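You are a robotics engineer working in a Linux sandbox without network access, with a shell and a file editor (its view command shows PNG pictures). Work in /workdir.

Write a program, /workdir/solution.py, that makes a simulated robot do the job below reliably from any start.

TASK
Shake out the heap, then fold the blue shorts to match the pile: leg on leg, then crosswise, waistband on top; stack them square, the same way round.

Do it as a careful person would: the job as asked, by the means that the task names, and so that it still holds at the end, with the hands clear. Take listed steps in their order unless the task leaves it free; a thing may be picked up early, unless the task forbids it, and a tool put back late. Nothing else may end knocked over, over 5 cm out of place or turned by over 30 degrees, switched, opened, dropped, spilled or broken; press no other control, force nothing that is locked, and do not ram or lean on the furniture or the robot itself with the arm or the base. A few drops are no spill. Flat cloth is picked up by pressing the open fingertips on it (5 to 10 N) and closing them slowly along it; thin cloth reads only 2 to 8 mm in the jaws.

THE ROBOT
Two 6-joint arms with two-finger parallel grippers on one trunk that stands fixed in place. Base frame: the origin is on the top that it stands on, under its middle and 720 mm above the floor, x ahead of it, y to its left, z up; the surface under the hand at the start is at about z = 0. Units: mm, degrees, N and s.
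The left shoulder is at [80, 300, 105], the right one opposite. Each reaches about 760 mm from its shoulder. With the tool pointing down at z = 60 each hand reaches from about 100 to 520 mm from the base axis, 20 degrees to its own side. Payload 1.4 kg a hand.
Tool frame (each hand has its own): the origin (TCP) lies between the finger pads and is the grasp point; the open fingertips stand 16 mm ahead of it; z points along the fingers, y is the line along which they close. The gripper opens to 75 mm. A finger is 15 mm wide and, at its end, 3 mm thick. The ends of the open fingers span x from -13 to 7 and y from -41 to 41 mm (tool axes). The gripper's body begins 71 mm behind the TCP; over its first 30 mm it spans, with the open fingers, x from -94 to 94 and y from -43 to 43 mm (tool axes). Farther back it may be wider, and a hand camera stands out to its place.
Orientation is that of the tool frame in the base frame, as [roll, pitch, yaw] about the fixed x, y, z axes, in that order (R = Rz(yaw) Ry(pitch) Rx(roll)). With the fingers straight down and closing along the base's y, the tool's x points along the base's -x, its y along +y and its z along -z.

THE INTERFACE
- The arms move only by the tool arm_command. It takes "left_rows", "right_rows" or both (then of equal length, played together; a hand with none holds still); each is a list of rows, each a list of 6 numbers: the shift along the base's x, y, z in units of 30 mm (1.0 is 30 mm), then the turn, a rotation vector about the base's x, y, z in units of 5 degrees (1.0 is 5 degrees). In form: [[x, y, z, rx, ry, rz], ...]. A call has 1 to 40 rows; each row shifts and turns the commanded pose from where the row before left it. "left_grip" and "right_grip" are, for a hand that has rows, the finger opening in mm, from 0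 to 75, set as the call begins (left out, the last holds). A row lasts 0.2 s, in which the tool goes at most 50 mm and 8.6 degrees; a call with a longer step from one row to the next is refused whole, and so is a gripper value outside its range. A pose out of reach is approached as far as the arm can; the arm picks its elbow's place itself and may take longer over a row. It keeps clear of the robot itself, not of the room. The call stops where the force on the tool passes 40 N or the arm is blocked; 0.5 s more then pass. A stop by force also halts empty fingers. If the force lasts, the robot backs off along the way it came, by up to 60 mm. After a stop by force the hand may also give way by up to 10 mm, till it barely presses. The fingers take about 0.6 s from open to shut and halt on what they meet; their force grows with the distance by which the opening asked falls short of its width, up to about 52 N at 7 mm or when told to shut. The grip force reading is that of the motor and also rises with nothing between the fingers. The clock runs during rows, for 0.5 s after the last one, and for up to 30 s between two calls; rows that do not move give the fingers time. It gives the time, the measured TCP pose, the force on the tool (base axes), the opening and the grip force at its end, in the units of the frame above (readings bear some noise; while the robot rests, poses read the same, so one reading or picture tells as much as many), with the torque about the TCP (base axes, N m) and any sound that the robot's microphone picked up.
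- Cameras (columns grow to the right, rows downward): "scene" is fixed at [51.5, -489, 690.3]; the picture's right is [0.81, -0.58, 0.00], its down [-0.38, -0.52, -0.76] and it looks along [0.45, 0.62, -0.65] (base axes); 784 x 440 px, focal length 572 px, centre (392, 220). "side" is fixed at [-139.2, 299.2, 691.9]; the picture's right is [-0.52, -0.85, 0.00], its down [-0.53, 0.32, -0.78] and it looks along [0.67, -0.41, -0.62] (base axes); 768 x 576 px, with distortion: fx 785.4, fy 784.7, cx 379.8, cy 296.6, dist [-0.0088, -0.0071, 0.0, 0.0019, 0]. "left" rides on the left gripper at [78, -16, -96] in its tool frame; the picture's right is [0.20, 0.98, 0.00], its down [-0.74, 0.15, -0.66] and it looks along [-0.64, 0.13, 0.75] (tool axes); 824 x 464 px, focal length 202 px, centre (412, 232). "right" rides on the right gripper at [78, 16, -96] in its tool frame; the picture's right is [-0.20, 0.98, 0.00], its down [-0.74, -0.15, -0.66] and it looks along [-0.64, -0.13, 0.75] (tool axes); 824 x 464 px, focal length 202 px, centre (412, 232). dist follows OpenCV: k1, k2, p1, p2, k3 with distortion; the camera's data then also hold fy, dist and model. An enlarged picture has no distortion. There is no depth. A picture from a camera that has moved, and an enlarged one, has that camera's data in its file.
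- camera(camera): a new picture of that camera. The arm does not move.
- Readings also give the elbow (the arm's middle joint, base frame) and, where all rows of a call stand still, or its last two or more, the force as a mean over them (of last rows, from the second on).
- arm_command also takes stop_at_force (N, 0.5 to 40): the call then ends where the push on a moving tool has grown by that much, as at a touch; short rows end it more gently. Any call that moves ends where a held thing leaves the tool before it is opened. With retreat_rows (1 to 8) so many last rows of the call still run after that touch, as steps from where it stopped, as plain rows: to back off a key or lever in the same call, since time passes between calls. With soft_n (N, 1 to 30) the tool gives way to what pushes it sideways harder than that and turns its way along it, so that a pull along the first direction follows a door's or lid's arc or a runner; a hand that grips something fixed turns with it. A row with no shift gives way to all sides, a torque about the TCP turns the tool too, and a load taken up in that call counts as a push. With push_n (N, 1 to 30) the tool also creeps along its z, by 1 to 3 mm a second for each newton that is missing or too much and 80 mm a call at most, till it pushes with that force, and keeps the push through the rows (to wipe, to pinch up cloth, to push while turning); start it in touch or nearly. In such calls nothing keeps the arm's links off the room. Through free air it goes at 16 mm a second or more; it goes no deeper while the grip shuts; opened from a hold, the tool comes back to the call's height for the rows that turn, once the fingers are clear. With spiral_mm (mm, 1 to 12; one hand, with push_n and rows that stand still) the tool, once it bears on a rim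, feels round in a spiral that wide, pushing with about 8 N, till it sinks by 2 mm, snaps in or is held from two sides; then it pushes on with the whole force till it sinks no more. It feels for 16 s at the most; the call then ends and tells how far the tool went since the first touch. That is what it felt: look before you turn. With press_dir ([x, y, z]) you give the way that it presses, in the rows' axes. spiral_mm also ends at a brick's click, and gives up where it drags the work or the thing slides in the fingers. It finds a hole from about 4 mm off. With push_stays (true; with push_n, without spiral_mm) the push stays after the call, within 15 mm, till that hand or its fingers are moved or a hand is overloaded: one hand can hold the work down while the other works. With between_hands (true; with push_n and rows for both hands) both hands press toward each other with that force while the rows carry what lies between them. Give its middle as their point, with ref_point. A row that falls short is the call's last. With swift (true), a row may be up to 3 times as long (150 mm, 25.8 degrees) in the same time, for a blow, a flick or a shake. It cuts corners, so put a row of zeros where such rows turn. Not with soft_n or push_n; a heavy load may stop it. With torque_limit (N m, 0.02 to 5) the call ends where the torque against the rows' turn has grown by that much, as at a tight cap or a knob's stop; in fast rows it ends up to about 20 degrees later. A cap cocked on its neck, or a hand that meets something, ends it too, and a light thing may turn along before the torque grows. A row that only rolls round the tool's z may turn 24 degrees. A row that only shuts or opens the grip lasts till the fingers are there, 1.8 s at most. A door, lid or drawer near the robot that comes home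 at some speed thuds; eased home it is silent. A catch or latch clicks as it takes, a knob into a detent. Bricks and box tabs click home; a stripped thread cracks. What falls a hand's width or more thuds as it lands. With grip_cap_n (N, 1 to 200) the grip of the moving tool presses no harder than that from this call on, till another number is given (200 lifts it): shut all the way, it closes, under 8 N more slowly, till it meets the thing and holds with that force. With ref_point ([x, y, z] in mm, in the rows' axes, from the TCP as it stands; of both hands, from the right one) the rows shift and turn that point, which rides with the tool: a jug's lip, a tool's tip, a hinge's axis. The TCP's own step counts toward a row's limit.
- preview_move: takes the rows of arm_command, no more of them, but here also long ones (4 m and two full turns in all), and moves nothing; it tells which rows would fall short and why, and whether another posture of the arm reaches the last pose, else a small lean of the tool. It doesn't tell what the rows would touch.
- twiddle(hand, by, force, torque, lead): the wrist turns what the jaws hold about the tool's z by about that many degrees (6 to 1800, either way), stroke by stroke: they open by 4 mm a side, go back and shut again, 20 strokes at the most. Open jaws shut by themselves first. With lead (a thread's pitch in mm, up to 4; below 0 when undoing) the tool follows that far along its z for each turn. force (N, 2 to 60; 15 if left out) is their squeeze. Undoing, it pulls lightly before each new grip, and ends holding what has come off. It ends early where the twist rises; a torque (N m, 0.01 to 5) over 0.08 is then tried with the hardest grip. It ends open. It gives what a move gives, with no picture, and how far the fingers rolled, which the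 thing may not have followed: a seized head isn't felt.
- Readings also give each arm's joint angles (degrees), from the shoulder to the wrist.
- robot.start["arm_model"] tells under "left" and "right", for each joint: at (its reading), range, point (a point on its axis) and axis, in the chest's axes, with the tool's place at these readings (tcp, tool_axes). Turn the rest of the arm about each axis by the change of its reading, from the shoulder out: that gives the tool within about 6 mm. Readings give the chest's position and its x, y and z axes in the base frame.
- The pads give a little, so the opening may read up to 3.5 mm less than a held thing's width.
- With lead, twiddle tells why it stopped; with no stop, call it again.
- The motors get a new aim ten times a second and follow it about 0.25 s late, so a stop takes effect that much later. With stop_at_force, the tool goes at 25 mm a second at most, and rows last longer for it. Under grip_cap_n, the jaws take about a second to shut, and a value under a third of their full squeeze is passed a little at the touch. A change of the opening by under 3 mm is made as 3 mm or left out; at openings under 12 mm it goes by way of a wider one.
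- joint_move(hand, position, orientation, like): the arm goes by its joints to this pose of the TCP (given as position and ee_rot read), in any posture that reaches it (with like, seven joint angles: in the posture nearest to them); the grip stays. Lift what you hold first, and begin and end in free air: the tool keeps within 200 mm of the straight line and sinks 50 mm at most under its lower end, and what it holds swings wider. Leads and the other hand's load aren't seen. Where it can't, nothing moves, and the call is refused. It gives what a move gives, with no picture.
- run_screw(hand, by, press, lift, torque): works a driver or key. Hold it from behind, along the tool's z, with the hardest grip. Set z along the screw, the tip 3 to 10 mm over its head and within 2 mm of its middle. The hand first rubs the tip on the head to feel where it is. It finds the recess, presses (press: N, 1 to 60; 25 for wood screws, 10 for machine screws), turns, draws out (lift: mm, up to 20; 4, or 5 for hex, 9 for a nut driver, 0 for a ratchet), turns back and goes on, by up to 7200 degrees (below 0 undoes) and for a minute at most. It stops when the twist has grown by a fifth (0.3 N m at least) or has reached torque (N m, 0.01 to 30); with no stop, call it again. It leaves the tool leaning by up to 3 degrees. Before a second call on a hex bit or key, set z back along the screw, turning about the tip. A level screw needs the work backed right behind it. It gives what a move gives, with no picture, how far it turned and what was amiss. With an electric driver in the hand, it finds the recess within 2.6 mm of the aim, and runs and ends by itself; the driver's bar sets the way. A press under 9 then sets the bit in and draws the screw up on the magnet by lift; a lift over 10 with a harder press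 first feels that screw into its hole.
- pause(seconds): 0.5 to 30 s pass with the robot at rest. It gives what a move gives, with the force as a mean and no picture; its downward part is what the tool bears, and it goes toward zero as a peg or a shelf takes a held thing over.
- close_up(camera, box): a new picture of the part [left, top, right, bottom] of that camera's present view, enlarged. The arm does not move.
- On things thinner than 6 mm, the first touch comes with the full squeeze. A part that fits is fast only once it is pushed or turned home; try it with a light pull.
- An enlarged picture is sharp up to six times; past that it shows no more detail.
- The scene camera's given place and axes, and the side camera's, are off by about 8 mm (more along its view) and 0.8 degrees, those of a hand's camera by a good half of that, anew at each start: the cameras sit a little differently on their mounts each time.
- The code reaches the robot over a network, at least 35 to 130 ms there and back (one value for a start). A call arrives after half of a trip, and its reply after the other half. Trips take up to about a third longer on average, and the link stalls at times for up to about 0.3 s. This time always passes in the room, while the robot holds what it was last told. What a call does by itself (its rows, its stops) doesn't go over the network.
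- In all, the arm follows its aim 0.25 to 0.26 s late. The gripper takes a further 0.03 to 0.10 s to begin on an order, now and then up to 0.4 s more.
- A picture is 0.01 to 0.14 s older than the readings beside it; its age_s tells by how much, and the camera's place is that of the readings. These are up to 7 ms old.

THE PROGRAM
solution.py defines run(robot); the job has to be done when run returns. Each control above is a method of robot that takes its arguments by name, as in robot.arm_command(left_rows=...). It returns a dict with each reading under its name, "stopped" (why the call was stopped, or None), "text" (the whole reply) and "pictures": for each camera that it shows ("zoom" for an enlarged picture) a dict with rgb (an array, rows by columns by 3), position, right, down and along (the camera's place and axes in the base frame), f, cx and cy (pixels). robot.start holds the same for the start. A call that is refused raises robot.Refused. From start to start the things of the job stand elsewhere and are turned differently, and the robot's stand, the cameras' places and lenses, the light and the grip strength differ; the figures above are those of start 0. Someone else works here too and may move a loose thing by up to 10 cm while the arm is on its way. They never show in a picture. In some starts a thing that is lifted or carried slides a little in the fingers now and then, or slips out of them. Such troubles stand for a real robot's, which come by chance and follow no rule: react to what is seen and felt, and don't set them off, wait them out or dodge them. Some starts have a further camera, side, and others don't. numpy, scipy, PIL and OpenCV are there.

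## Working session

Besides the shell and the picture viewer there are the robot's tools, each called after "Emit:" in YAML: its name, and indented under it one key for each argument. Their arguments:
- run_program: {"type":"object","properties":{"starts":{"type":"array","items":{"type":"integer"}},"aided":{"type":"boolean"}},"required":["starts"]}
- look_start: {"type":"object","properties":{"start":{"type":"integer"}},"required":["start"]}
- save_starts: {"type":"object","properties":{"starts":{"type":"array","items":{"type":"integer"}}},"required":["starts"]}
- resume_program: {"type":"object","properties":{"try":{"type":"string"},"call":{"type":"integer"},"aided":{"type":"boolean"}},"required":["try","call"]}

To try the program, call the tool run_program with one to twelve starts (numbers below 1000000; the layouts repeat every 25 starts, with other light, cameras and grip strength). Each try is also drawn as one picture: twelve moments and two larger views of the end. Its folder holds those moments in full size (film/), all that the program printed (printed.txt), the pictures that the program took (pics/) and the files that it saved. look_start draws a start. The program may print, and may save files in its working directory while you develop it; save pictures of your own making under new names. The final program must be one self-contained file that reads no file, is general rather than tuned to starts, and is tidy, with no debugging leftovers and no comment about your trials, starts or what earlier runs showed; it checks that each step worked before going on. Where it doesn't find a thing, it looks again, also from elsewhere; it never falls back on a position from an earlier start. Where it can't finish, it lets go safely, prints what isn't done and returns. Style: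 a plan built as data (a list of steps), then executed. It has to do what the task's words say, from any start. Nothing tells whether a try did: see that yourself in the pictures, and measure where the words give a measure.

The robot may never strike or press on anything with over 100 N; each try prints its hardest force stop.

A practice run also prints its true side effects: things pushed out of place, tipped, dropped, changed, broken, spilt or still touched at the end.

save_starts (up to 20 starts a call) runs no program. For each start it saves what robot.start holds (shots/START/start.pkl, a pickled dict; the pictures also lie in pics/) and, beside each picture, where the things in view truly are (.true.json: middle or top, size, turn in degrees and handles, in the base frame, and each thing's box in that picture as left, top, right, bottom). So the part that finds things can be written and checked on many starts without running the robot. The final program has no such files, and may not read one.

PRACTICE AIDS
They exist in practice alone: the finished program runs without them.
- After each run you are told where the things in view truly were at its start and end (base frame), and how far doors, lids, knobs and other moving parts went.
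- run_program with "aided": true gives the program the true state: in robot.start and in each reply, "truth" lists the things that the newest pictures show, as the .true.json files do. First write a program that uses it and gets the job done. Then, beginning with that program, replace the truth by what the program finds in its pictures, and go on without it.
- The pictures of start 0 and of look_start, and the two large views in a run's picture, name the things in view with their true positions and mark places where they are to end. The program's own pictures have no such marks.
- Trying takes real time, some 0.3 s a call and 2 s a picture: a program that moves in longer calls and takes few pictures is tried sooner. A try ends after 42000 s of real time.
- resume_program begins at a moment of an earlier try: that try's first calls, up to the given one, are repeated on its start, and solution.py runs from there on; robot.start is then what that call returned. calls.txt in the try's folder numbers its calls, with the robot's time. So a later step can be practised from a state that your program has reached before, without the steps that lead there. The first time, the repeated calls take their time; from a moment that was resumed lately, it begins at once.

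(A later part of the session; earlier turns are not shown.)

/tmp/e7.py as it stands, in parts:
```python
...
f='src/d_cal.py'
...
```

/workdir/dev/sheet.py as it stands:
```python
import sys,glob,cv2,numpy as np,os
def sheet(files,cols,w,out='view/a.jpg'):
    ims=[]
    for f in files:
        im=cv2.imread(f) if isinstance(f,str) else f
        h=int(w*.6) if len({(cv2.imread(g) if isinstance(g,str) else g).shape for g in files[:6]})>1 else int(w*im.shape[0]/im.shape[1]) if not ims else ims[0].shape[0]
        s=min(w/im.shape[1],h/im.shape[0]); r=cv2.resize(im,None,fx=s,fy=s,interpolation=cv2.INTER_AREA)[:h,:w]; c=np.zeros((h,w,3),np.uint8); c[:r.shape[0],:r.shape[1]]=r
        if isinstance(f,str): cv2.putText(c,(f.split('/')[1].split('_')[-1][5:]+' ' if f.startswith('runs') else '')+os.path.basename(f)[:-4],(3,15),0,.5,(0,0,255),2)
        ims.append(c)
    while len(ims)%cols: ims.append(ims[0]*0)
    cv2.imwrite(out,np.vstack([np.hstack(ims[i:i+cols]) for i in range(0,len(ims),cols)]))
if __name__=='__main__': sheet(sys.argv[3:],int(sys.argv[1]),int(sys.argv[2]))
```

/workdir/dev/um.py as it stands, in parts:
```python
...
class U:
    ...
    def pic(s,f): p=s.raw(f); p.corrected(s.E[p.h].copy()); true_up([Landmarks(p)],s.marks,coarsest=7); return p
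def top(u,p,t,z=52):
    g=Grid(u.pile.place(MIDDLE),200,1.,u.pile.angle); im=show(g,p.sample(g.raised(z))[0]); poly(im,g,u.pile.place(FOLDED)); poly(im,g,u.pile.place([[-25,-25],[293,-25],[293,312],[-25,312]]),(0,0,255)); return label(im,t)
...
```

View /workdir/view/a.jpg

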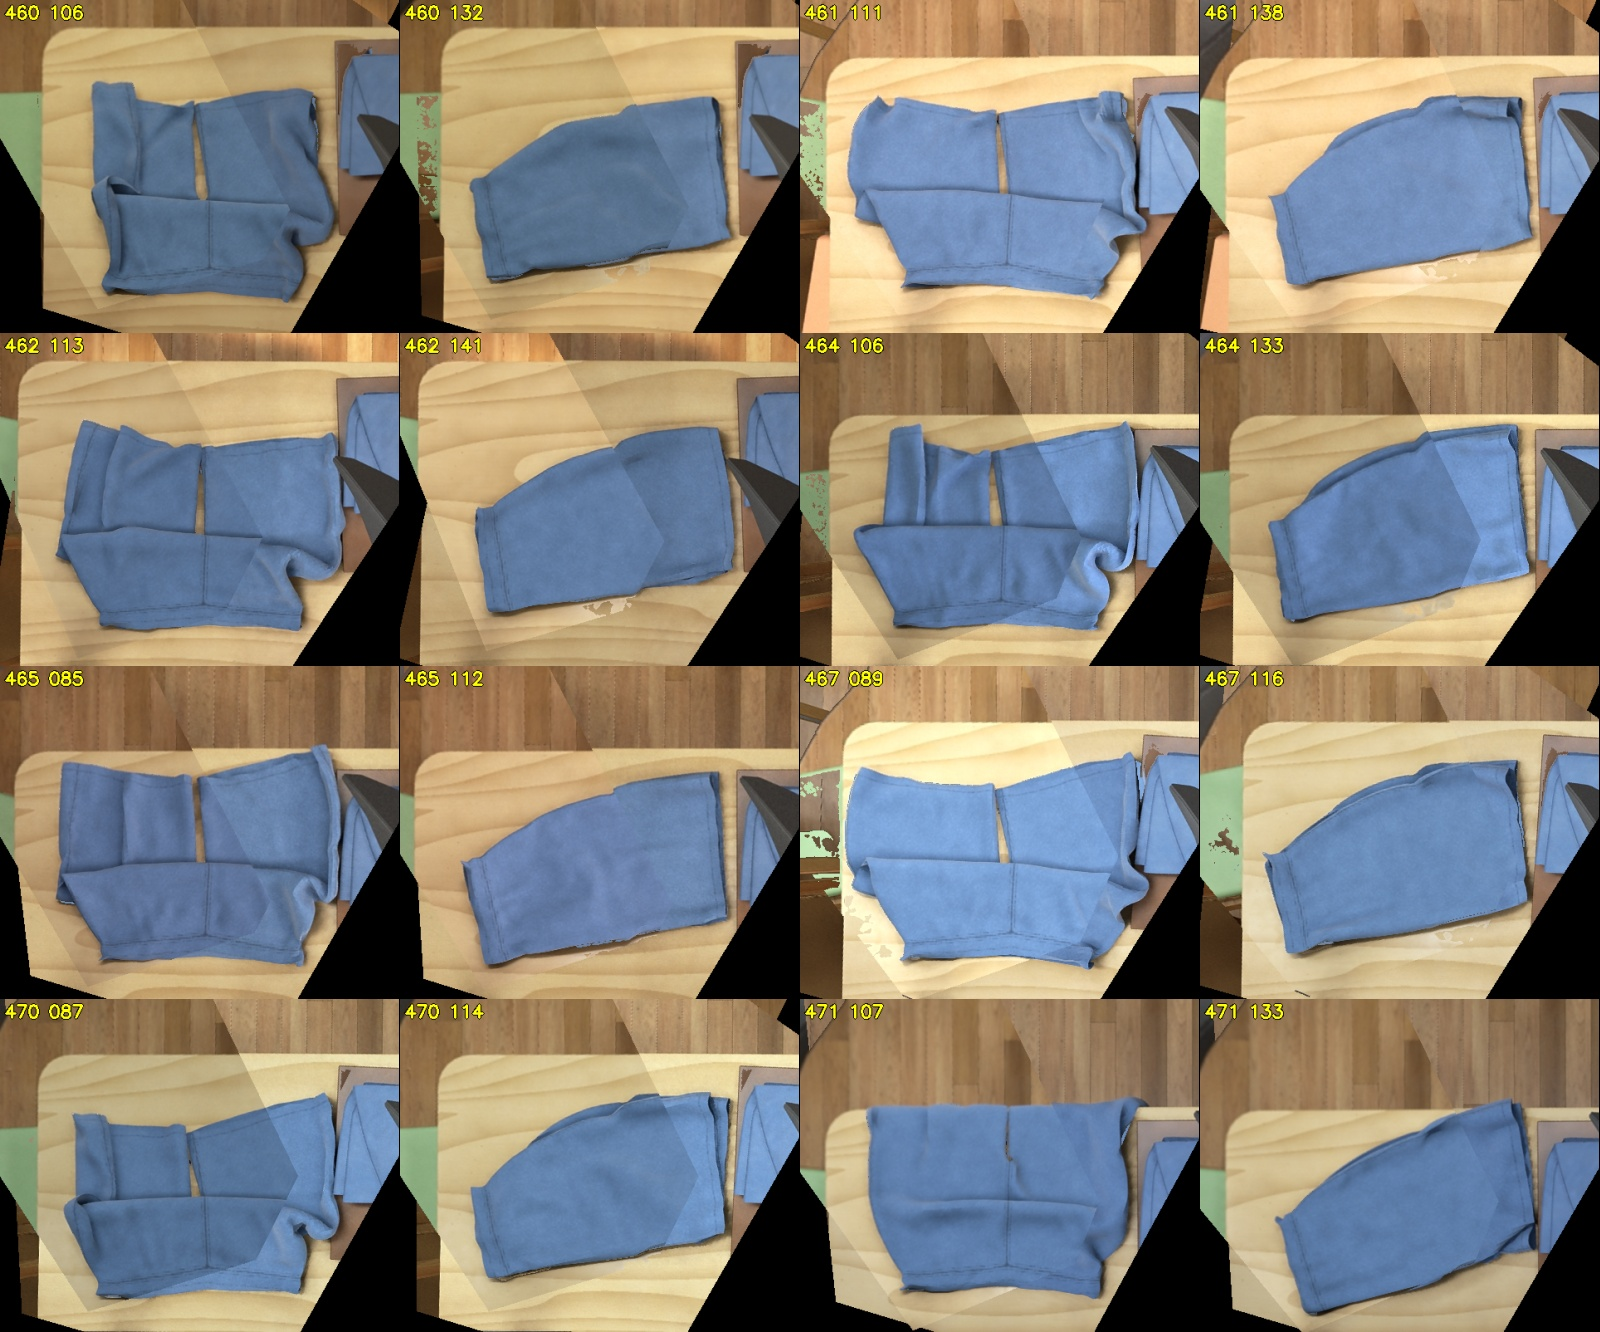

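```bash
cd /workdir; ls src; wc -l src/*; cat src/f_*.py src/g_*.py; for s in 460 461 462 464 465 466 467 468 470 471; do echo == $s; cat runs/057_start$s/printed.txt; tail -1 runs/057_start$s/calls.txt | cut -c1-100; done
```

```text
a_head.py
b_arms.py
c_pics.py
d_cal.py
e_eyes.py
f_shapes.py
g_hands.py
h_job.py
   58 src/a_head.py
  342 src/b_arms.py
  168 src/c_pics.py
  127 src/d_cal.py
   72 src/e_eyes.py
  182 src/f_shapes.py
  163 src/g_hands.py
  460 src/h_job.py
 1572 total
# ---------------------------------------------------------------------------- the shorts' shapes

WAIST = 370.0  # the width of the flat waistband
# Outlines from the middle of the waistband: along the centre fold, then to the left of it.
HALVED = np.array([[0, 0], [290, 0], [470, 40], [470, 285], [275, 268], [45, 192], [0, 190]])
FOLDED = np.array([[0, 0], [268, 0], [268, 266], [70, 286], [70, 205], [45, 192], [0, 190]])
MIDDLE = np.array([136, 145])  # of the folded shorts


@dataclass
class Frame:
    origin: np.ndarray
    angle: float

    def place(self, local):
        return self.origin + np.asarray(local) @ along(self.angle + np.array([0, 90]))

    def local(self, points):
        return (points[..., :2] - self.origin) @ along(self.angle + np.array([0, 90])).T


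def filled(grid, polygon):
    cells = np.rint(grid.cells(polygon)[:, ::-1] * 16).astype(np.int32)
    return cv2.fillPoly(np.zeros(grid.shape, np.uint8), [cells], 1, shift=4) > 0


def fit(view, shape, angles=range(0, 360, 30)):
    """The frame that lays a shape on the cloth of a view, and the share that they overlap."""
    moments = cv2.moments(np.float32(shape))
    middle = np.array([moments["m10"], moments["m01"]]) / moments["m00"]
    sides = np.roll(shape, -1, 0) - shape
    normals, fits = along(heading(sides) - 90), []
    outline = view.outline[view.grid.read(grown(view.open, -3), view.outline)]
    for angle in angles:
        frame = Frame(view.points.mean(0) - Frame(0, angle).place(middle), angle)
        for scale in (60, 40, 30, 20, 15, 10, 7, 5, 5, 5):
            line = frame.local(outline[::3])
            t = np.clip(((line[:, None] - shape) * sides).sum(-1) / norm(sides) ** 2, 0, 1)
            gaps = norm(line[:, None] - shape - t[..., None] * sides)
            normal, weight = normals[gaps.argmin(1)], 1 / (1 + (gaps.min(1) / scale) ** 2)
            off = ((line - shape[gaps.argmin(1)]) * normal).sum(1)
            slope = np.c_[normal, line[:, 0] * normal[:, 1] - line[:, 1] * normal[:, 0]]
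            step = np.linalg.lstsq(slope * weight[:, None], off * weight, rcond=None)[0]
            frame = Frame(frame.place(step[:2]), wrap(frame.angle + np.degrees(step[2])))
        mask = filled(view.grid, frame.place(shape)) & view.open
        fits.append((frame, (mask & view.cloth).sum() / (mask | view.cloth).sum()))
    return max(fits, key=lambda pair: pair[1])


def depths(line):
    """How far inside its hull each point of an outline lies."""
    hull = cv2.convexHull(np.float32(line))
    return np.array([cv2.pointPolygonTest(hull, tuple(p), True) for p in line])


def heap_holds(view):
    """The corner that juts farthest out of a heap, and the tip of the next pleat on its left.

    Each is given as a point of the outline and the direction out of the heap there.
    """
    depth, found = depths(view.outline), []
    for tip, outward in view.corners():
        order = (norm(view.outline - tip).argmin() - np.arange(len(depth))) % len(depth)
        notches = depth[order] - depth[order[0]]
        pleat = view.outline[np.roll(order, -notches[:35].argmax())]
        bulge = pleat[:50] @ along(heading(pleat[50] - pleat[0]) + 90)
        edge = pleat[:50][bulge > bulge.max() - 2].mean(0)
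        forth = along(heading(pleat[47] - pleat[34]) + 90)
        found.append((min(notches[:35].max(), notches[-35:].max()), (tip, outward), (edge, forth)))
    if not found:
        raise Trouble("the heap shows no corner")
    return max(found, key=lambda holds: holds[0])[1:]


def waistband(view):
    """For each point of the outline, whether the waistband's two seams run along inside it."""
    line = view.outline
    tangents = heading(np.roll(line, -8, 0) - np.roll(line, 8, 0))[::3, None] + [-12, -6, 0, 6, 12]
    depth, aside = np.mgrid[2:62, -16:17:2][..., None]
    patches = (line[::3, None, None, None] + depth * along(tangents + 90)[:, :, None, None]
               + aside * along(tangents)[:, :, None, None])
    points = np.insert(patches, 2, 10, axis=-1).reshape(len(tangents), -1, 3)
    clearness = 0
    for picture in view.pictures:
        rgb, seen = picture.sample(points)
        shade = np.log(rgb[..., 1:].sum(-1) + 10).reshape(patches.shape[:-1]).mean(-1)
        blue = seen & (blueness(rgb) - picture.wood_blue > 0.3)
        blue = blue.reshape(patches.shape[:-1]).all(-1)
        outer, inner = shade[..., :-6], shade[..., 6:]
        seam = np.minimum(outer, inner) - shade[..., 3:-3] - 0.3 * abs(outer - inner)
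        faint = np.max([(seam * blue[..., :-6])[..., k:k - 22] for k in range(8)], 0)
        clearness = np.maximum(clearness, np.minimum(seam[..., 22:], 2 * faint).max((1, 2)))
    smooth = np.median([np.roll(clearness, k) for k in range(-2, 3)], 0)
    return np.repeat(smooth > 0.025, 3)[:len(line)]


def waistband_ends(view, near):
    """Both ends of the waistband as far as it shows, best near a point; and the way it runs there.

    Seen from outside the cloth, the first is its left end, and it runs to the right.
    """
    line = view.outline
    found = np.flatnonzero(waistband(view))
    if len(found) < 15:
        raise Trouble("the waistband does not show")
    gaps = np.diff(found, append=found[0] + len(line))
    found = np.unwrap(np.roll(found, -1 - gaps.argmax()), period=len(line)).astype(int)
    found = found[0] + (found - found[0]) % len(line)
    pieces = np.split(found, 1 + np.flatnonzero(np.diff(found) > 7))
    found = np.concatenate([p for p in pieces if 4 * len(p) > max(map(len, pieces))])
    stretches = np.split(found, 1 + np.flatnonzero(np.diff(found) > 30))
    best = max(stretches, key=lambda s: 4 * len(s) - norm(line[s % len(line)] - near).min())
    ends = []
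    for last, way in ((best[0], -1), (best[-1], 1)):
        beyond = line[(last + way * np.arange(-20, 22)) % len(line)]
        outward = heading(beyond[18] - beyond[0])
        tip = beyond[15:][(beyond[15:] @ along(outward - 50 * way)).argmax()]
        ends.append((tip, outward + 90 * (1 - way)))
    return ends


def waist_corners(view, frame):
    """The left and the right end of the waistband, in a frame along the legs."""
    line = frame.local(view.outline)
    near = line[:, 0] < line[:, 0].min() + 75
    sharpness = np.clip(180 - view.bends()[1], 0, 100)[near, None]
    return view.outline[near][(line[near] @ [[-1, -1], [1.15, -0.9]] + sharpness / 5).argmax(0)]


def waist_middle(view, left, right):
    """The middle of the waistband's edge.

    As far as an end of the waistband may be tucked in, the centre seam tells where its middle is.
    """
    waist = Frame((left + right) / 2, heading(left - right) - 90)
    line = waist.local(view.outline)
    line = line[line[:, 0] < 70]
    sides = np.arange(-70, 71)
    edge = np.c_[line[abs(line[:, 1:] - sides).argmin(0), 0], sides]
    grid = Grid(waist.place([90, 0]), 100, 1.0, waist.angle)
    ways = np.arange(8, 80, 2)[:, None, None] * along(np.arange(-12, 13)) + [42, 0]
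    seams = grid.read(view.lines(grid), waist.place(edge[:, None, None] + ways))
    clearness = np.percentile(seams, 30, axis=1).max(1)
    best = (np.sqrt(clearness) / (1 + (sides / 50) ** 2)).argmax()
    tucked = max(0, int(WAIST - norm(left - right)) // 2)
    return waist.place(edge[np.clip(best, 70 - tucked, 70 + tucked)])


def inner_hem_corners(view, frame, join):
    """The left and the right leg's corner at the gap between them, in a frame along the legs.

    Where no gap shows, both are the end of the clearest crease near the side that join gives.
    """
    line = frame.local(view.outline)
    hems = (line[:, 0] > 280) & (abs(line[:, 1]) < 80)
    if not hems.any():
        raise Trouble("the legs do not lie out")
    gap = np.roll(line, -(depths(line) * hems).argmax(), 0)
    left, right = gap[:120], gap[-120:]
    left, right = left[(left @ [1, -0.8]).argmax()], right[(right @ [1, 0.8]).argmax()]
    if min(left[0], right[0]) > gap[0, 0] + 60:
        return left, right
    ends = line[hems]
    ways = np.arange(10, 80, 2)[:, None, None] * along(np.arange(156, 205, 2))
    seams = view.creases(frame.place(ends[:, None, None] + ways))
    clearness = np.percentile(seams, 35, axis=1).max(1) / (1 + ((ends[:, 1] - join) / 40) ** 2)
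    return (ends[clearness.argmax()],) * 2


def leg_widths(view, frame, join):
    """How wide the left and the right leg lie at their hems."""
    left, right = inner_hem_corners(view, frame, join)
    line = frame.local(view.outline)
    sides = line[line[:, 0] > min(left[0], right[0]) - 50, 1]
    return sides.max() - left[1], right[1] - sides.min()


def leg_lengths(view, frame):
    """How far from the waistband the left and the right leg end."""
    line = Frame(waist_corners(view, frame).mean(0), frame.angle).local(view.outline)
    line = line[(line[:, 0] > 120) & (abs(abs(line[:, 1]) - 110) < 50)]
    return [np.percentile(line[side * line[:, 1] > 0, 0], 50) for side in (1, -1)]
# ---------------------------------------------------------------------------- handling cloth

@dataclass
class Pinch:
    point: np.ndarray
    ridge: float           # heading of the ridge that the jaws are to raise
    opening: float
    roll: float = 0.0      # by how much the wrist will have to roll afterwards
    lean: tuple = (0, 0)
    drift: tuple = (0, 0)  # how far the hand moves while the jaws shut
    least: float = 1.5     # what the jaws read with all the layers; 0 to only hold them down
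    either_way: bool = True  # whether the hand may also face the other way along the ridge


def from_outside(edge, outward, depth, opening):
    """A pinch so far inside an edge, with the hand leaning out to spare what lies behind it."""
    return Pinch(edge - depth * outward, heading(outward), opening, lean=-0.33 * outward)


def moved(aims, shift):
    return {h: replace(aim, point=aim.point + shift) for h, aim in aims.items()}


def drawn_back(aims, height):
    return {h: replace(aim, point=aim.point - height * at(aim.lean, -1)) for h, aim in aims.items()}


class Hands:
    """Pinches, carries, shakes and lets go of cloth."""

    def __init__(self, arms, eyes):
        self.arms, self.eyes, self.planner = arms, eyes, arms.planner
        self.held = {}    # for each hand that holds cloth, where it took it
        self.twist = {}   # each hand's yaw against the line from the right hand to the left one
        self.lifts = 0    # how often the cloth has been taken up to be carried
        self.misses = [0, 0]     # how many pinches in a row each hand has missed, two at the most
        self.last = np.zeros(2)  # where it was last let go
        self.doubted = None      # its outline before it seemed to have moved

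    def stance(self, pinches, z):
        """The cost, the posture and the aims of the best way to make these pinches."""
        kept = {h: self.arms.aim(h) for h in self.held if h not in pinches}
        rest = np.array([self.arms.q[h] if h in kept else PARKED[h] for h in (0, 1)])
        ways, turns = [], [(0, 180) if p.either_way else (0,) for p in pinches.values()]
        for tilt, *flips in itertools.product((0, 35), *turns):
            aims = {h: Aim(at(p.point, z), wrap(p.ridge + flip), 1, p.lean)
                    for (h, p), flip in zip(pinches.items(), flips)}
            q = self.planner.solve(self.planner.afresh(rest, aims, tilt), {**aims, **kept}, rest)
            faults, wishes = self.planner.cost(q, aims)
            rolls = sum((max(0, abs(q[h, 5] + p.roll) - 90) / 15) ** 2 for h, p in pinches.items())
            ways.append((5 * faults + wishes + rolls, q, aims, kept))
        return min(ways, key=lambda way: way[0])

    def pinch(self, view, pinches, lift=40):
        arms = self.arms
        cost, q, aims, kept = self.stance(pinches, view.z - 3)
        log("pinch", round(cost, 1), q.round().tolist(), {h: (a.point.round(), round(a.yaw), round(facing(arms.body(q)[1][h]))) for h, a in aims.items()})
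        if cost > 150:
            raise Trouble("the cloth is out of reach")
        arms.travel(self.planner.solve(q, {**kept, **drawn_back(aims, 55)}),
                    {h: float(p.opening) for h, p in pinches.items()})
        if not kept:
            self.check_place(view, pinches)
        arms.carry([{**kept, **drawn_back(aims, 25)}], 25, keep_bias=True)
        arms.settle(aims, 2, 2)
        offs = [arms.tips()[h] - aim.point for h, aim in drawn_back(aims, 25).items()]
        log("offs", np.round(offs).tolist())
        if (np.abs(offs) > [20, 20, 40]).any():
            raise Trouble("a hand did not get to the cloth")
        thin, hovering = aims, arms.bias
        for force in (7, 4, 4):
            arms.press(thin, force)
            self.shut({h: pinches[h] for h in thin if pinches[h].least}, aims)
            log("TRY", force, {h: (pinches[h].least, round(pinches[h].opening), arms.width(h), arms.tips()[h] - aims[h].point) for h in thin})
            thin = {h: aims[h] for h in thin if arms.width(h) < pinches[h].least}
            if not thin:
                break
            arms.wait(1, {h: float(pinches[h].opening) for h in thin})
        self.held.update({h: arms.tips()[h, :2] for h in aims})
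        self.misses = [min(n + (h in thin), 2) if thin else 0 for h, n in enumerate(self.misses)]
        if thin:
            arms.bias = hovering
            self.release()
            raise Trouble("the jaws did not catch all of the cloth")
        lifted = {h: replace(aims[h], point=at(self.held[h], view.z + lift))
                  for h in aims if pinches[h].least}
        self.twist = {h: arms.aim(h).yaw - heading(np.subtract(*arms.tips())) for h in (0, 1)}
        self.carry([{**kept, **lifted}], 30)

    def check_place(self, view, pinches):
        """Sees from close by that the cloth has not moved, unless a second look has shown that."""
        before = self.doubted is not None and filled(view.grid, self.doubted)
        self.doubted = None
        if (view.cloth ^ before).sum() > 0.07 * view.cloth.sum():
            if any(bared(self.eyes.take(h), view, p.point) > 1200 for h, p in pinches.items()):
                self.doubted = view.outline
                raise Trouble("the cloth no longer lies where it was seen")

    def shut(self, pinches, aims):
        """Shuts the jaws slowly along the cloth, then squeezes it.

        Only under a cap do the jaws follow up as thick cloth gives, so the cap is lifted last.
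        """
        arms, grips = self.arms, dict.fromkeys(pinches, 0)
        goal = {h: replace(aims[h], point=aims[h].point + at(p.drift, 0))
                for h, p in pinches.items() if np.any(p.drift)}
        arms.play(arms.route([goal], 5) if goal else [arms.q], grips, grip_cap_n=25)
        for cap in (45, 200):
            arms.wait(1, grips, grip_cap_n=cap)

    def check(self):
        for h in self.held:
            if not 0.8 < self.arms.width(h) < 40:
                raise Trouble(f"the {HANDS[h]} hand holds no cloth")

    def carry(self, stops, step=40):
        self.lifts += any(aim.point[2] > 100 for aim in stops[-1].values())
        self.arms.carry(stops, step)
        self.check()

    def span(self):
        return norm(np.subtract(*self.arms.tips()))

    def both(self, middle, span, angle=90.0, lean=(0, 0)):
        """Aims for both hands, the left one lying at that heading from the right one."""
        half = at(along(angle) * span / 2, 0)
        return {h: Aim(middle + side * half, self.twist[h] + angle, lean=lean)
                for h, side in enumerate((1, -1))}

    def shake(self, aims, times, stroke):
        top = self.arms.q
        low = self.planner.solve(top, moved(aims, stroke), rounds=15)
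        self.arms.play([low, low, top, top] * times, swift=True)
        self.check()

    def release(self, opening=45, strokes=None):
        """Opens the jaws and lifts them, after a stroke that smooths out what they gathered."""
        aims, self.held = {h: self.arms.aim(h) for h in self.held}, {}
        if aims:
            self.last = np.mean([aim.point[:2] for aim in aims.values()], 0)
            self.arms.wait(1, dict.fromkeys(aims, opening))
            for h, stroke in enumerate(strokes or []):
                aims[h].point = aims[h].point + stroke
            self.arms.carry([aims, moved(aims, 65 * UP)], keep_bias=True)

    def lower(self):
        """Brings what is held straight down, and lets go of it."""
        aims = {h: self.arms.aim(h) for h in self.held}
        if aims:
            self.arms.carry([{h: replace(aim, point=at(aim.point, min(aim.point[2], 70)))
                              for h, aim in aims.items()}], 30)
        self.release()

    def pat(self, point, z):
        """Presses lightly on cloth at that height, with the hand that gets there best."""
        ways = [self.stance({h: Pinch(point, heading(point - BASES[h, :2]), 40)}, z)
                for h in (0, 1)]
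        cost, q, aims, _ = min(ways, key=lambda way: way[0])
        if cost > 150:
            raise Trouble("the cloth is out of reach")
        self.arms.travel(self.planner.solve(q, moved(aims, 70 * UP)), dict.fromkeys(aims, 40), 170)
        self.arms.press(aims, 4)
        self.arms.carry([moved(aims, 80 * UP)], keep_bias=True)
== 460
Could not lay the legs' side on the pile's: the jaws did not catch all of the cloth.
Could not lay the legs' side on the pile's: the jaws did not catch all of the cloth.
The shorts lie folded on the pile.
255 375.6 s camera
== 461
The shorts lie folded on the pile.
161 264.3 s camera
== 462
The shorts lie folded on the pile.
170 265.9 s camera
== 464
The shorts lie folded on the pile.
159 262.3 s camera
== 465
The shorts lie folded on the pile.
139 236.3 s camera
== 466
The shorts lie folded on the pile.
141 233.7 s camera
== 467
The shorts lie folded on the pile.
159 269.4 s camera
== 468
The shorts lie folded on the pile.
139 239.8 s camera
== 470
The shorts lie folded on the pile.
141 254.2 s camera
== 471
The shorts lie folded on the pile.
176 280.8 s camera
```

```bash
cd /workdir; ls runs/057_start460 runs/057_start460/film; python3 - <<'E'
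import cv2,glob,numpy as np,sys
sys.path.insert(0,'dev')
from sheet import sheet
ims=[]
for s in (460,471):
    F=sorted((f for f in glob.glob(f'runs/057_start{s}/pics/*.png') if 'zoom' not in f),key=lambda f:int(f.split('/')[-1].split('_')[0]))
    print([f.split('/')[-1] for f in F[-24:]])
E
grep -n "" runs/057_start460/calls.txt | sed -n 128,175p | cut -c1-150
```

```text
runs/057_start460:
calls.txt
film
film.png
pics
printed.txt
solution.py

runs/057_start460/film:
00_0s.png
01_19s.png
02_47s.png
03_70s.png
04_94s.png
05_122s.png
06_146s.png
07_184s.png
08_225s.png
09_266s.png
10_334s.png
11_376s.png
['160_right.png', '164_left.png', '165_right.png', '168_right.png', '170_left.png', '171_right.png', '189_left.png', '190_right.png', '193_right.png', '195_left.png', '196_right.png', '221_left.png', '222_right.png', '225_right.png', '228_left.png', '229_right.png', '246_left.png', '247_right.png', '250_right.png', '252_left.png', '253_right.png', '287_left.png', '288_right.png', '291_right.png']
['057_left.png', '058_right.png', '083_left.png', '084_right.png', '088_left.png', '105_left.png', '106_right.png', '110_left.png', '111_right.png', '131_left.png', '132_right.png', '135_right.png', '138_left.png', '139_right.png', '158_left.png', '159_right.png', '163_right.png', '165_right.png', '185_left.png', '186_right.png', '189_right.png', '203_left.png', '204_right.png', '207_right.png']
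128:128 217.2 s arm_command
129:129 218.0 s arm_command
130:130 218.1 s camera
131:131 218.2 s camera
132:132 221.2 s arm_command
133:133 222.0 s arm_command
134:134 222.1 s camera
135:135 224.8 s arm_command
136:136 225.6 s arm_command
137:137 225.7 s camera
138:138 225.8 s camera
139:139 228.8 s arm_command
140:140 229.6 s arm_command
141:141 229.7 s camera
142:142 234.0 s arm_command
143:143 234.1 s camera
144:144 234.2 s camera
145:145 235.6 s arm_command
146:146 236.4 s arm_command
147:147 237.2 s arm_command
148:148 238.9 s arm_command
149:149 241.3 s arm_command
150:150 242.1 s arm_command
151:151 242.9 s arm_command
152:152 244.0 s arm_command
153:153 245.2 s arm_command
154:154 246.0 s arm_command
155:155 246.8 s arm_command
156:156 247.8 s arm_command
157:157 249.3 s arm_command
158:158 252.5 s arm_command
159:159 253.3 s arm_command
160:160 253.4 s camera
161:161 253.5 s camera
162:162 256.6 s arm_command
163:163 257.4 s arm_command
164:164 257.5 s camera
165:165 261.8 s arm_command
166:166 261.9 s camera
167:167 262.0 s camera
168:168 263.2 s arm_command
169:169 264.1 s arm_command
170:170 264.9 s arm_command
171:171 266.5 s arm_command
172:172 268.7 s arm_command
173:173 269.5 s arm_command
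174:174 270.3 s arm_command
175:175 271.3 s arm_command
```

```bash
cd /workdir; python3 - <<'E'
import sys; sys.path.insert(0,'dev')
from um import *
ims=[]
for s,names in ((460,['164_left','165_right','168_right','189_left','193_right','287_left','288_right','291_right']),(471,['158_left','159_right','163_right','185_left','189_right','203_left','204_right','207_right'])):
    u=U('057',s)
    for n in names:
        p=u.pic(f'{u.d}/pics/{n}.png'); ims.append(top(u,p,f'{s} {n}'))
sheet(ims,4,401)
E
```

```text
(no output)
```

View /workdir/view/a.jpg

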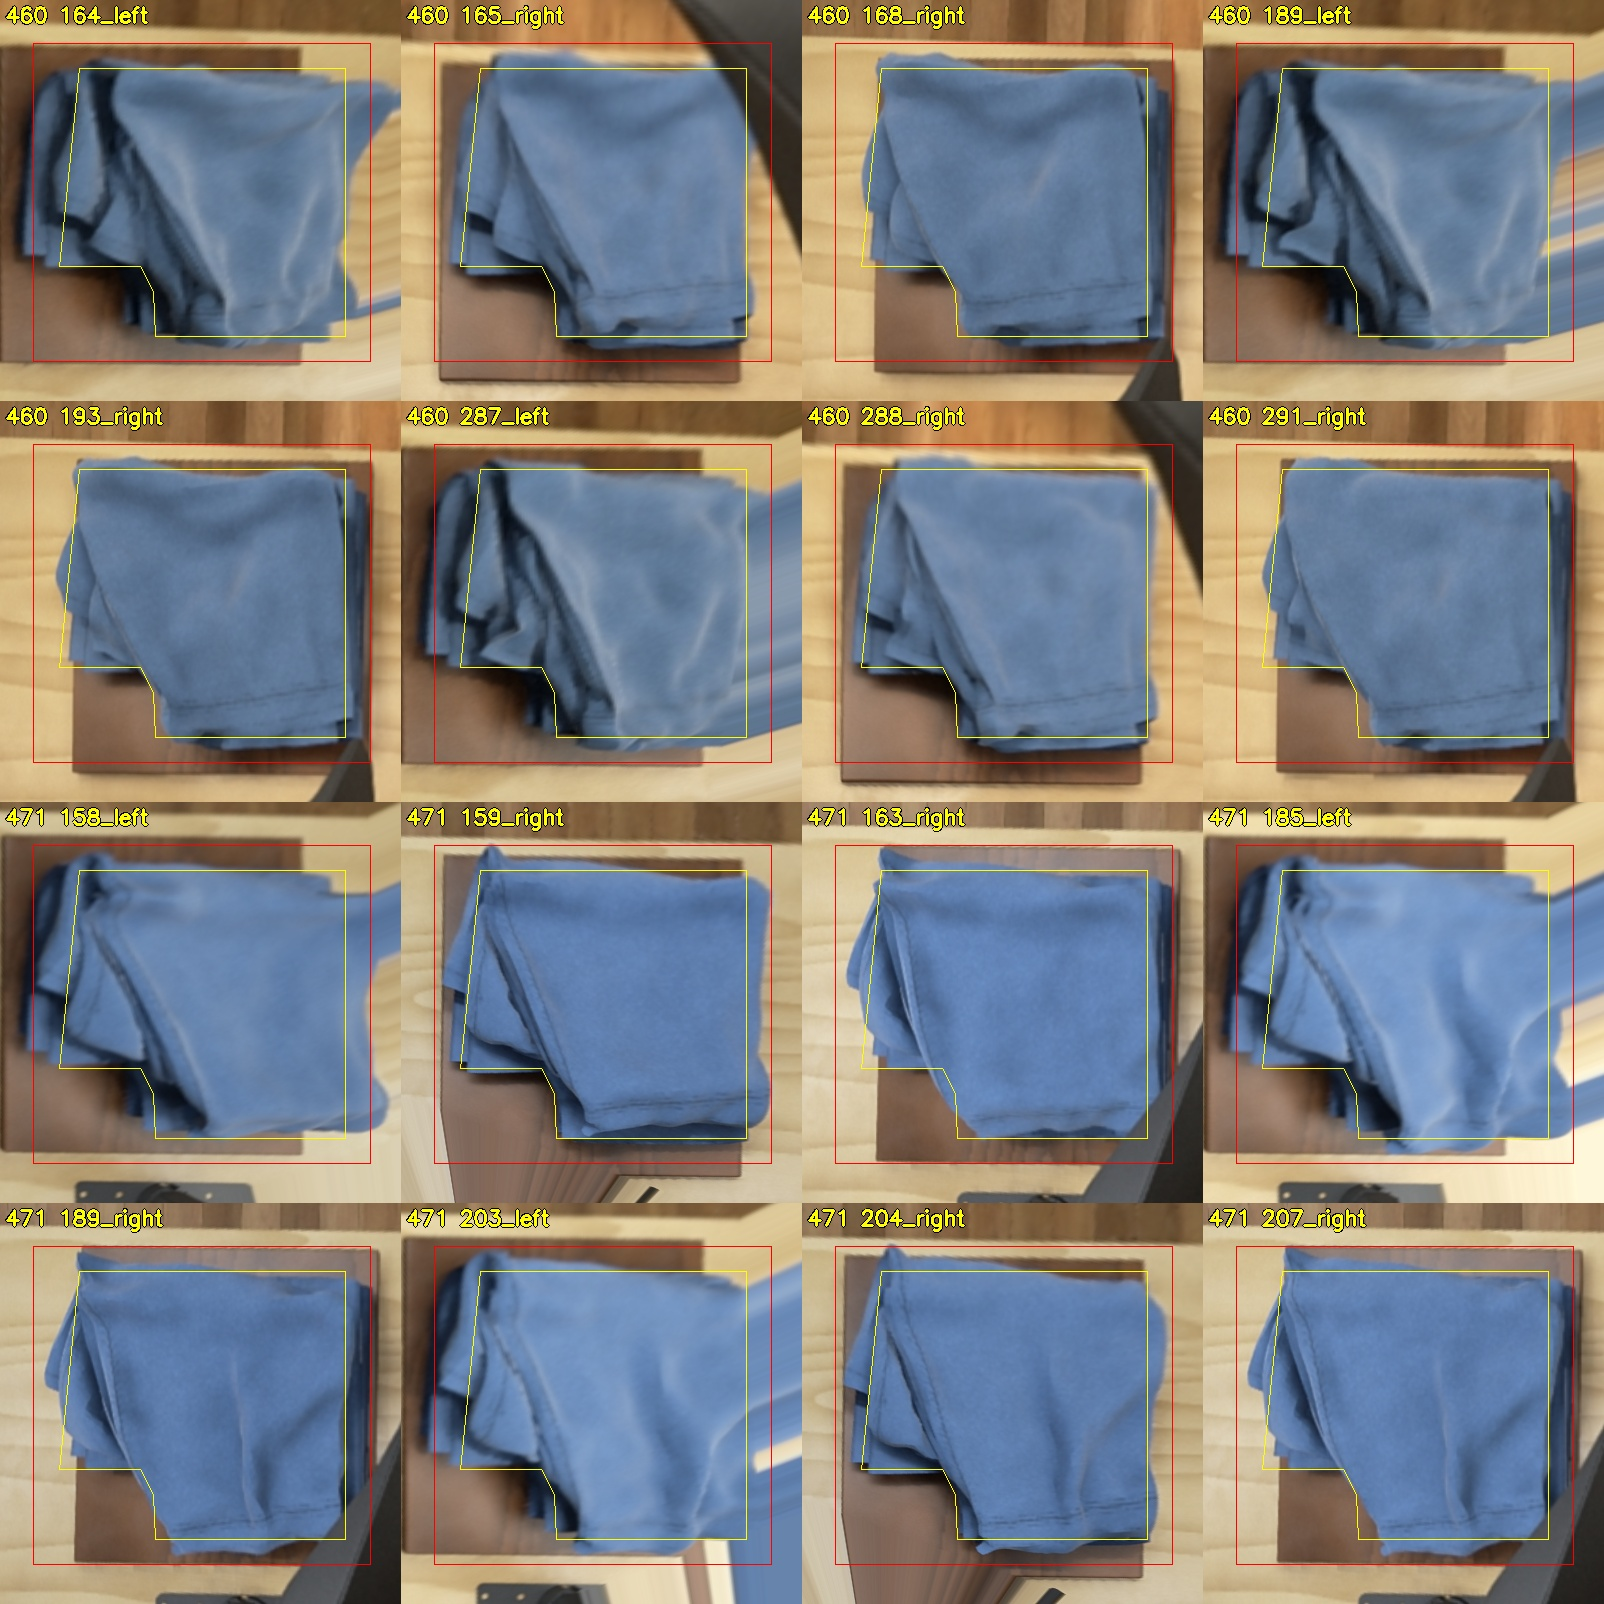

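```bash
cd /workdir; cat dev/wrapper.py; ls dev; cat dev/build.py; cat runs/056_start446/printed.txt | head -40; ls runs/056_start446
```

```text
import sys; sys.path.insert(0,'/workdir/dev')
from exp import *
def run(robot):
    carry_out(Exp(robot),PLAN,(Trouble,robot.Refused))
__pycache__
ba.py
ba2.py
build.py
cal1.py
cal2.py
calcmp.py
core.py
cv.py
data.py
dr.py
ed.py
ends.py
es.py
exp.py
fin.py
geo.py
gr.py
hem.py
hov.py
ipinch.py
joff.py
jp.py
kin.py
last.py
lg.sh
looksearch.py
m.py
m2.py
mi.py
mk.sh
mock.py
mock2.py
mosaic.py
mw.py
nk.py
pv.py
reg.py
res.sh
rg.py
rig.py
sag.py
sheet.py
smoke.py
spy.py
st.py
sum.sh
survey.py
survey2.py
t.py
t2.py
t_pin.py
t_waist.py
tg.py
tops.py
um.py
uz.py
views.pkl
vis.py
vs.py
wb.py
we.py
wrap_half.py
wrap_survey.py
wrapper.py
zs.py
import glob,re,sys
src=''.join(open(f).read().rstrip('\n')+'\n\n\n' for f in sorted(glob.glob('/workdir/src/*.py')))
out=[l for l in src.rstrip('\n').split('\n') if not(re.match(r'\s*log\(',l) or l.rstrip().endswith('# log'))]
for i,l in enumerate(out):
    if len(l)>100: print('long',i+1,len(l),l.strip()[:50])
s='\n'.join(out)+'\n'; compile(s,'solution.py','exec'); open(sys.argv[1] if len(sys.argv)>1 else '/workdir/solution.py','w').write(s); print(len(out),'lines')
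Could not have the stack square: an edge of the shorts lies 27 mm from the pile's.
Not done: have the stack square.
calls.pkl
calls.txt
film
film.png
log.txt
pics
printed.txt
solution.py
v00_end.jpg
v00_end.pkl
v01_end.jpg
v01_end.pkl
v02_end.jpg
v02_end.pkl
```

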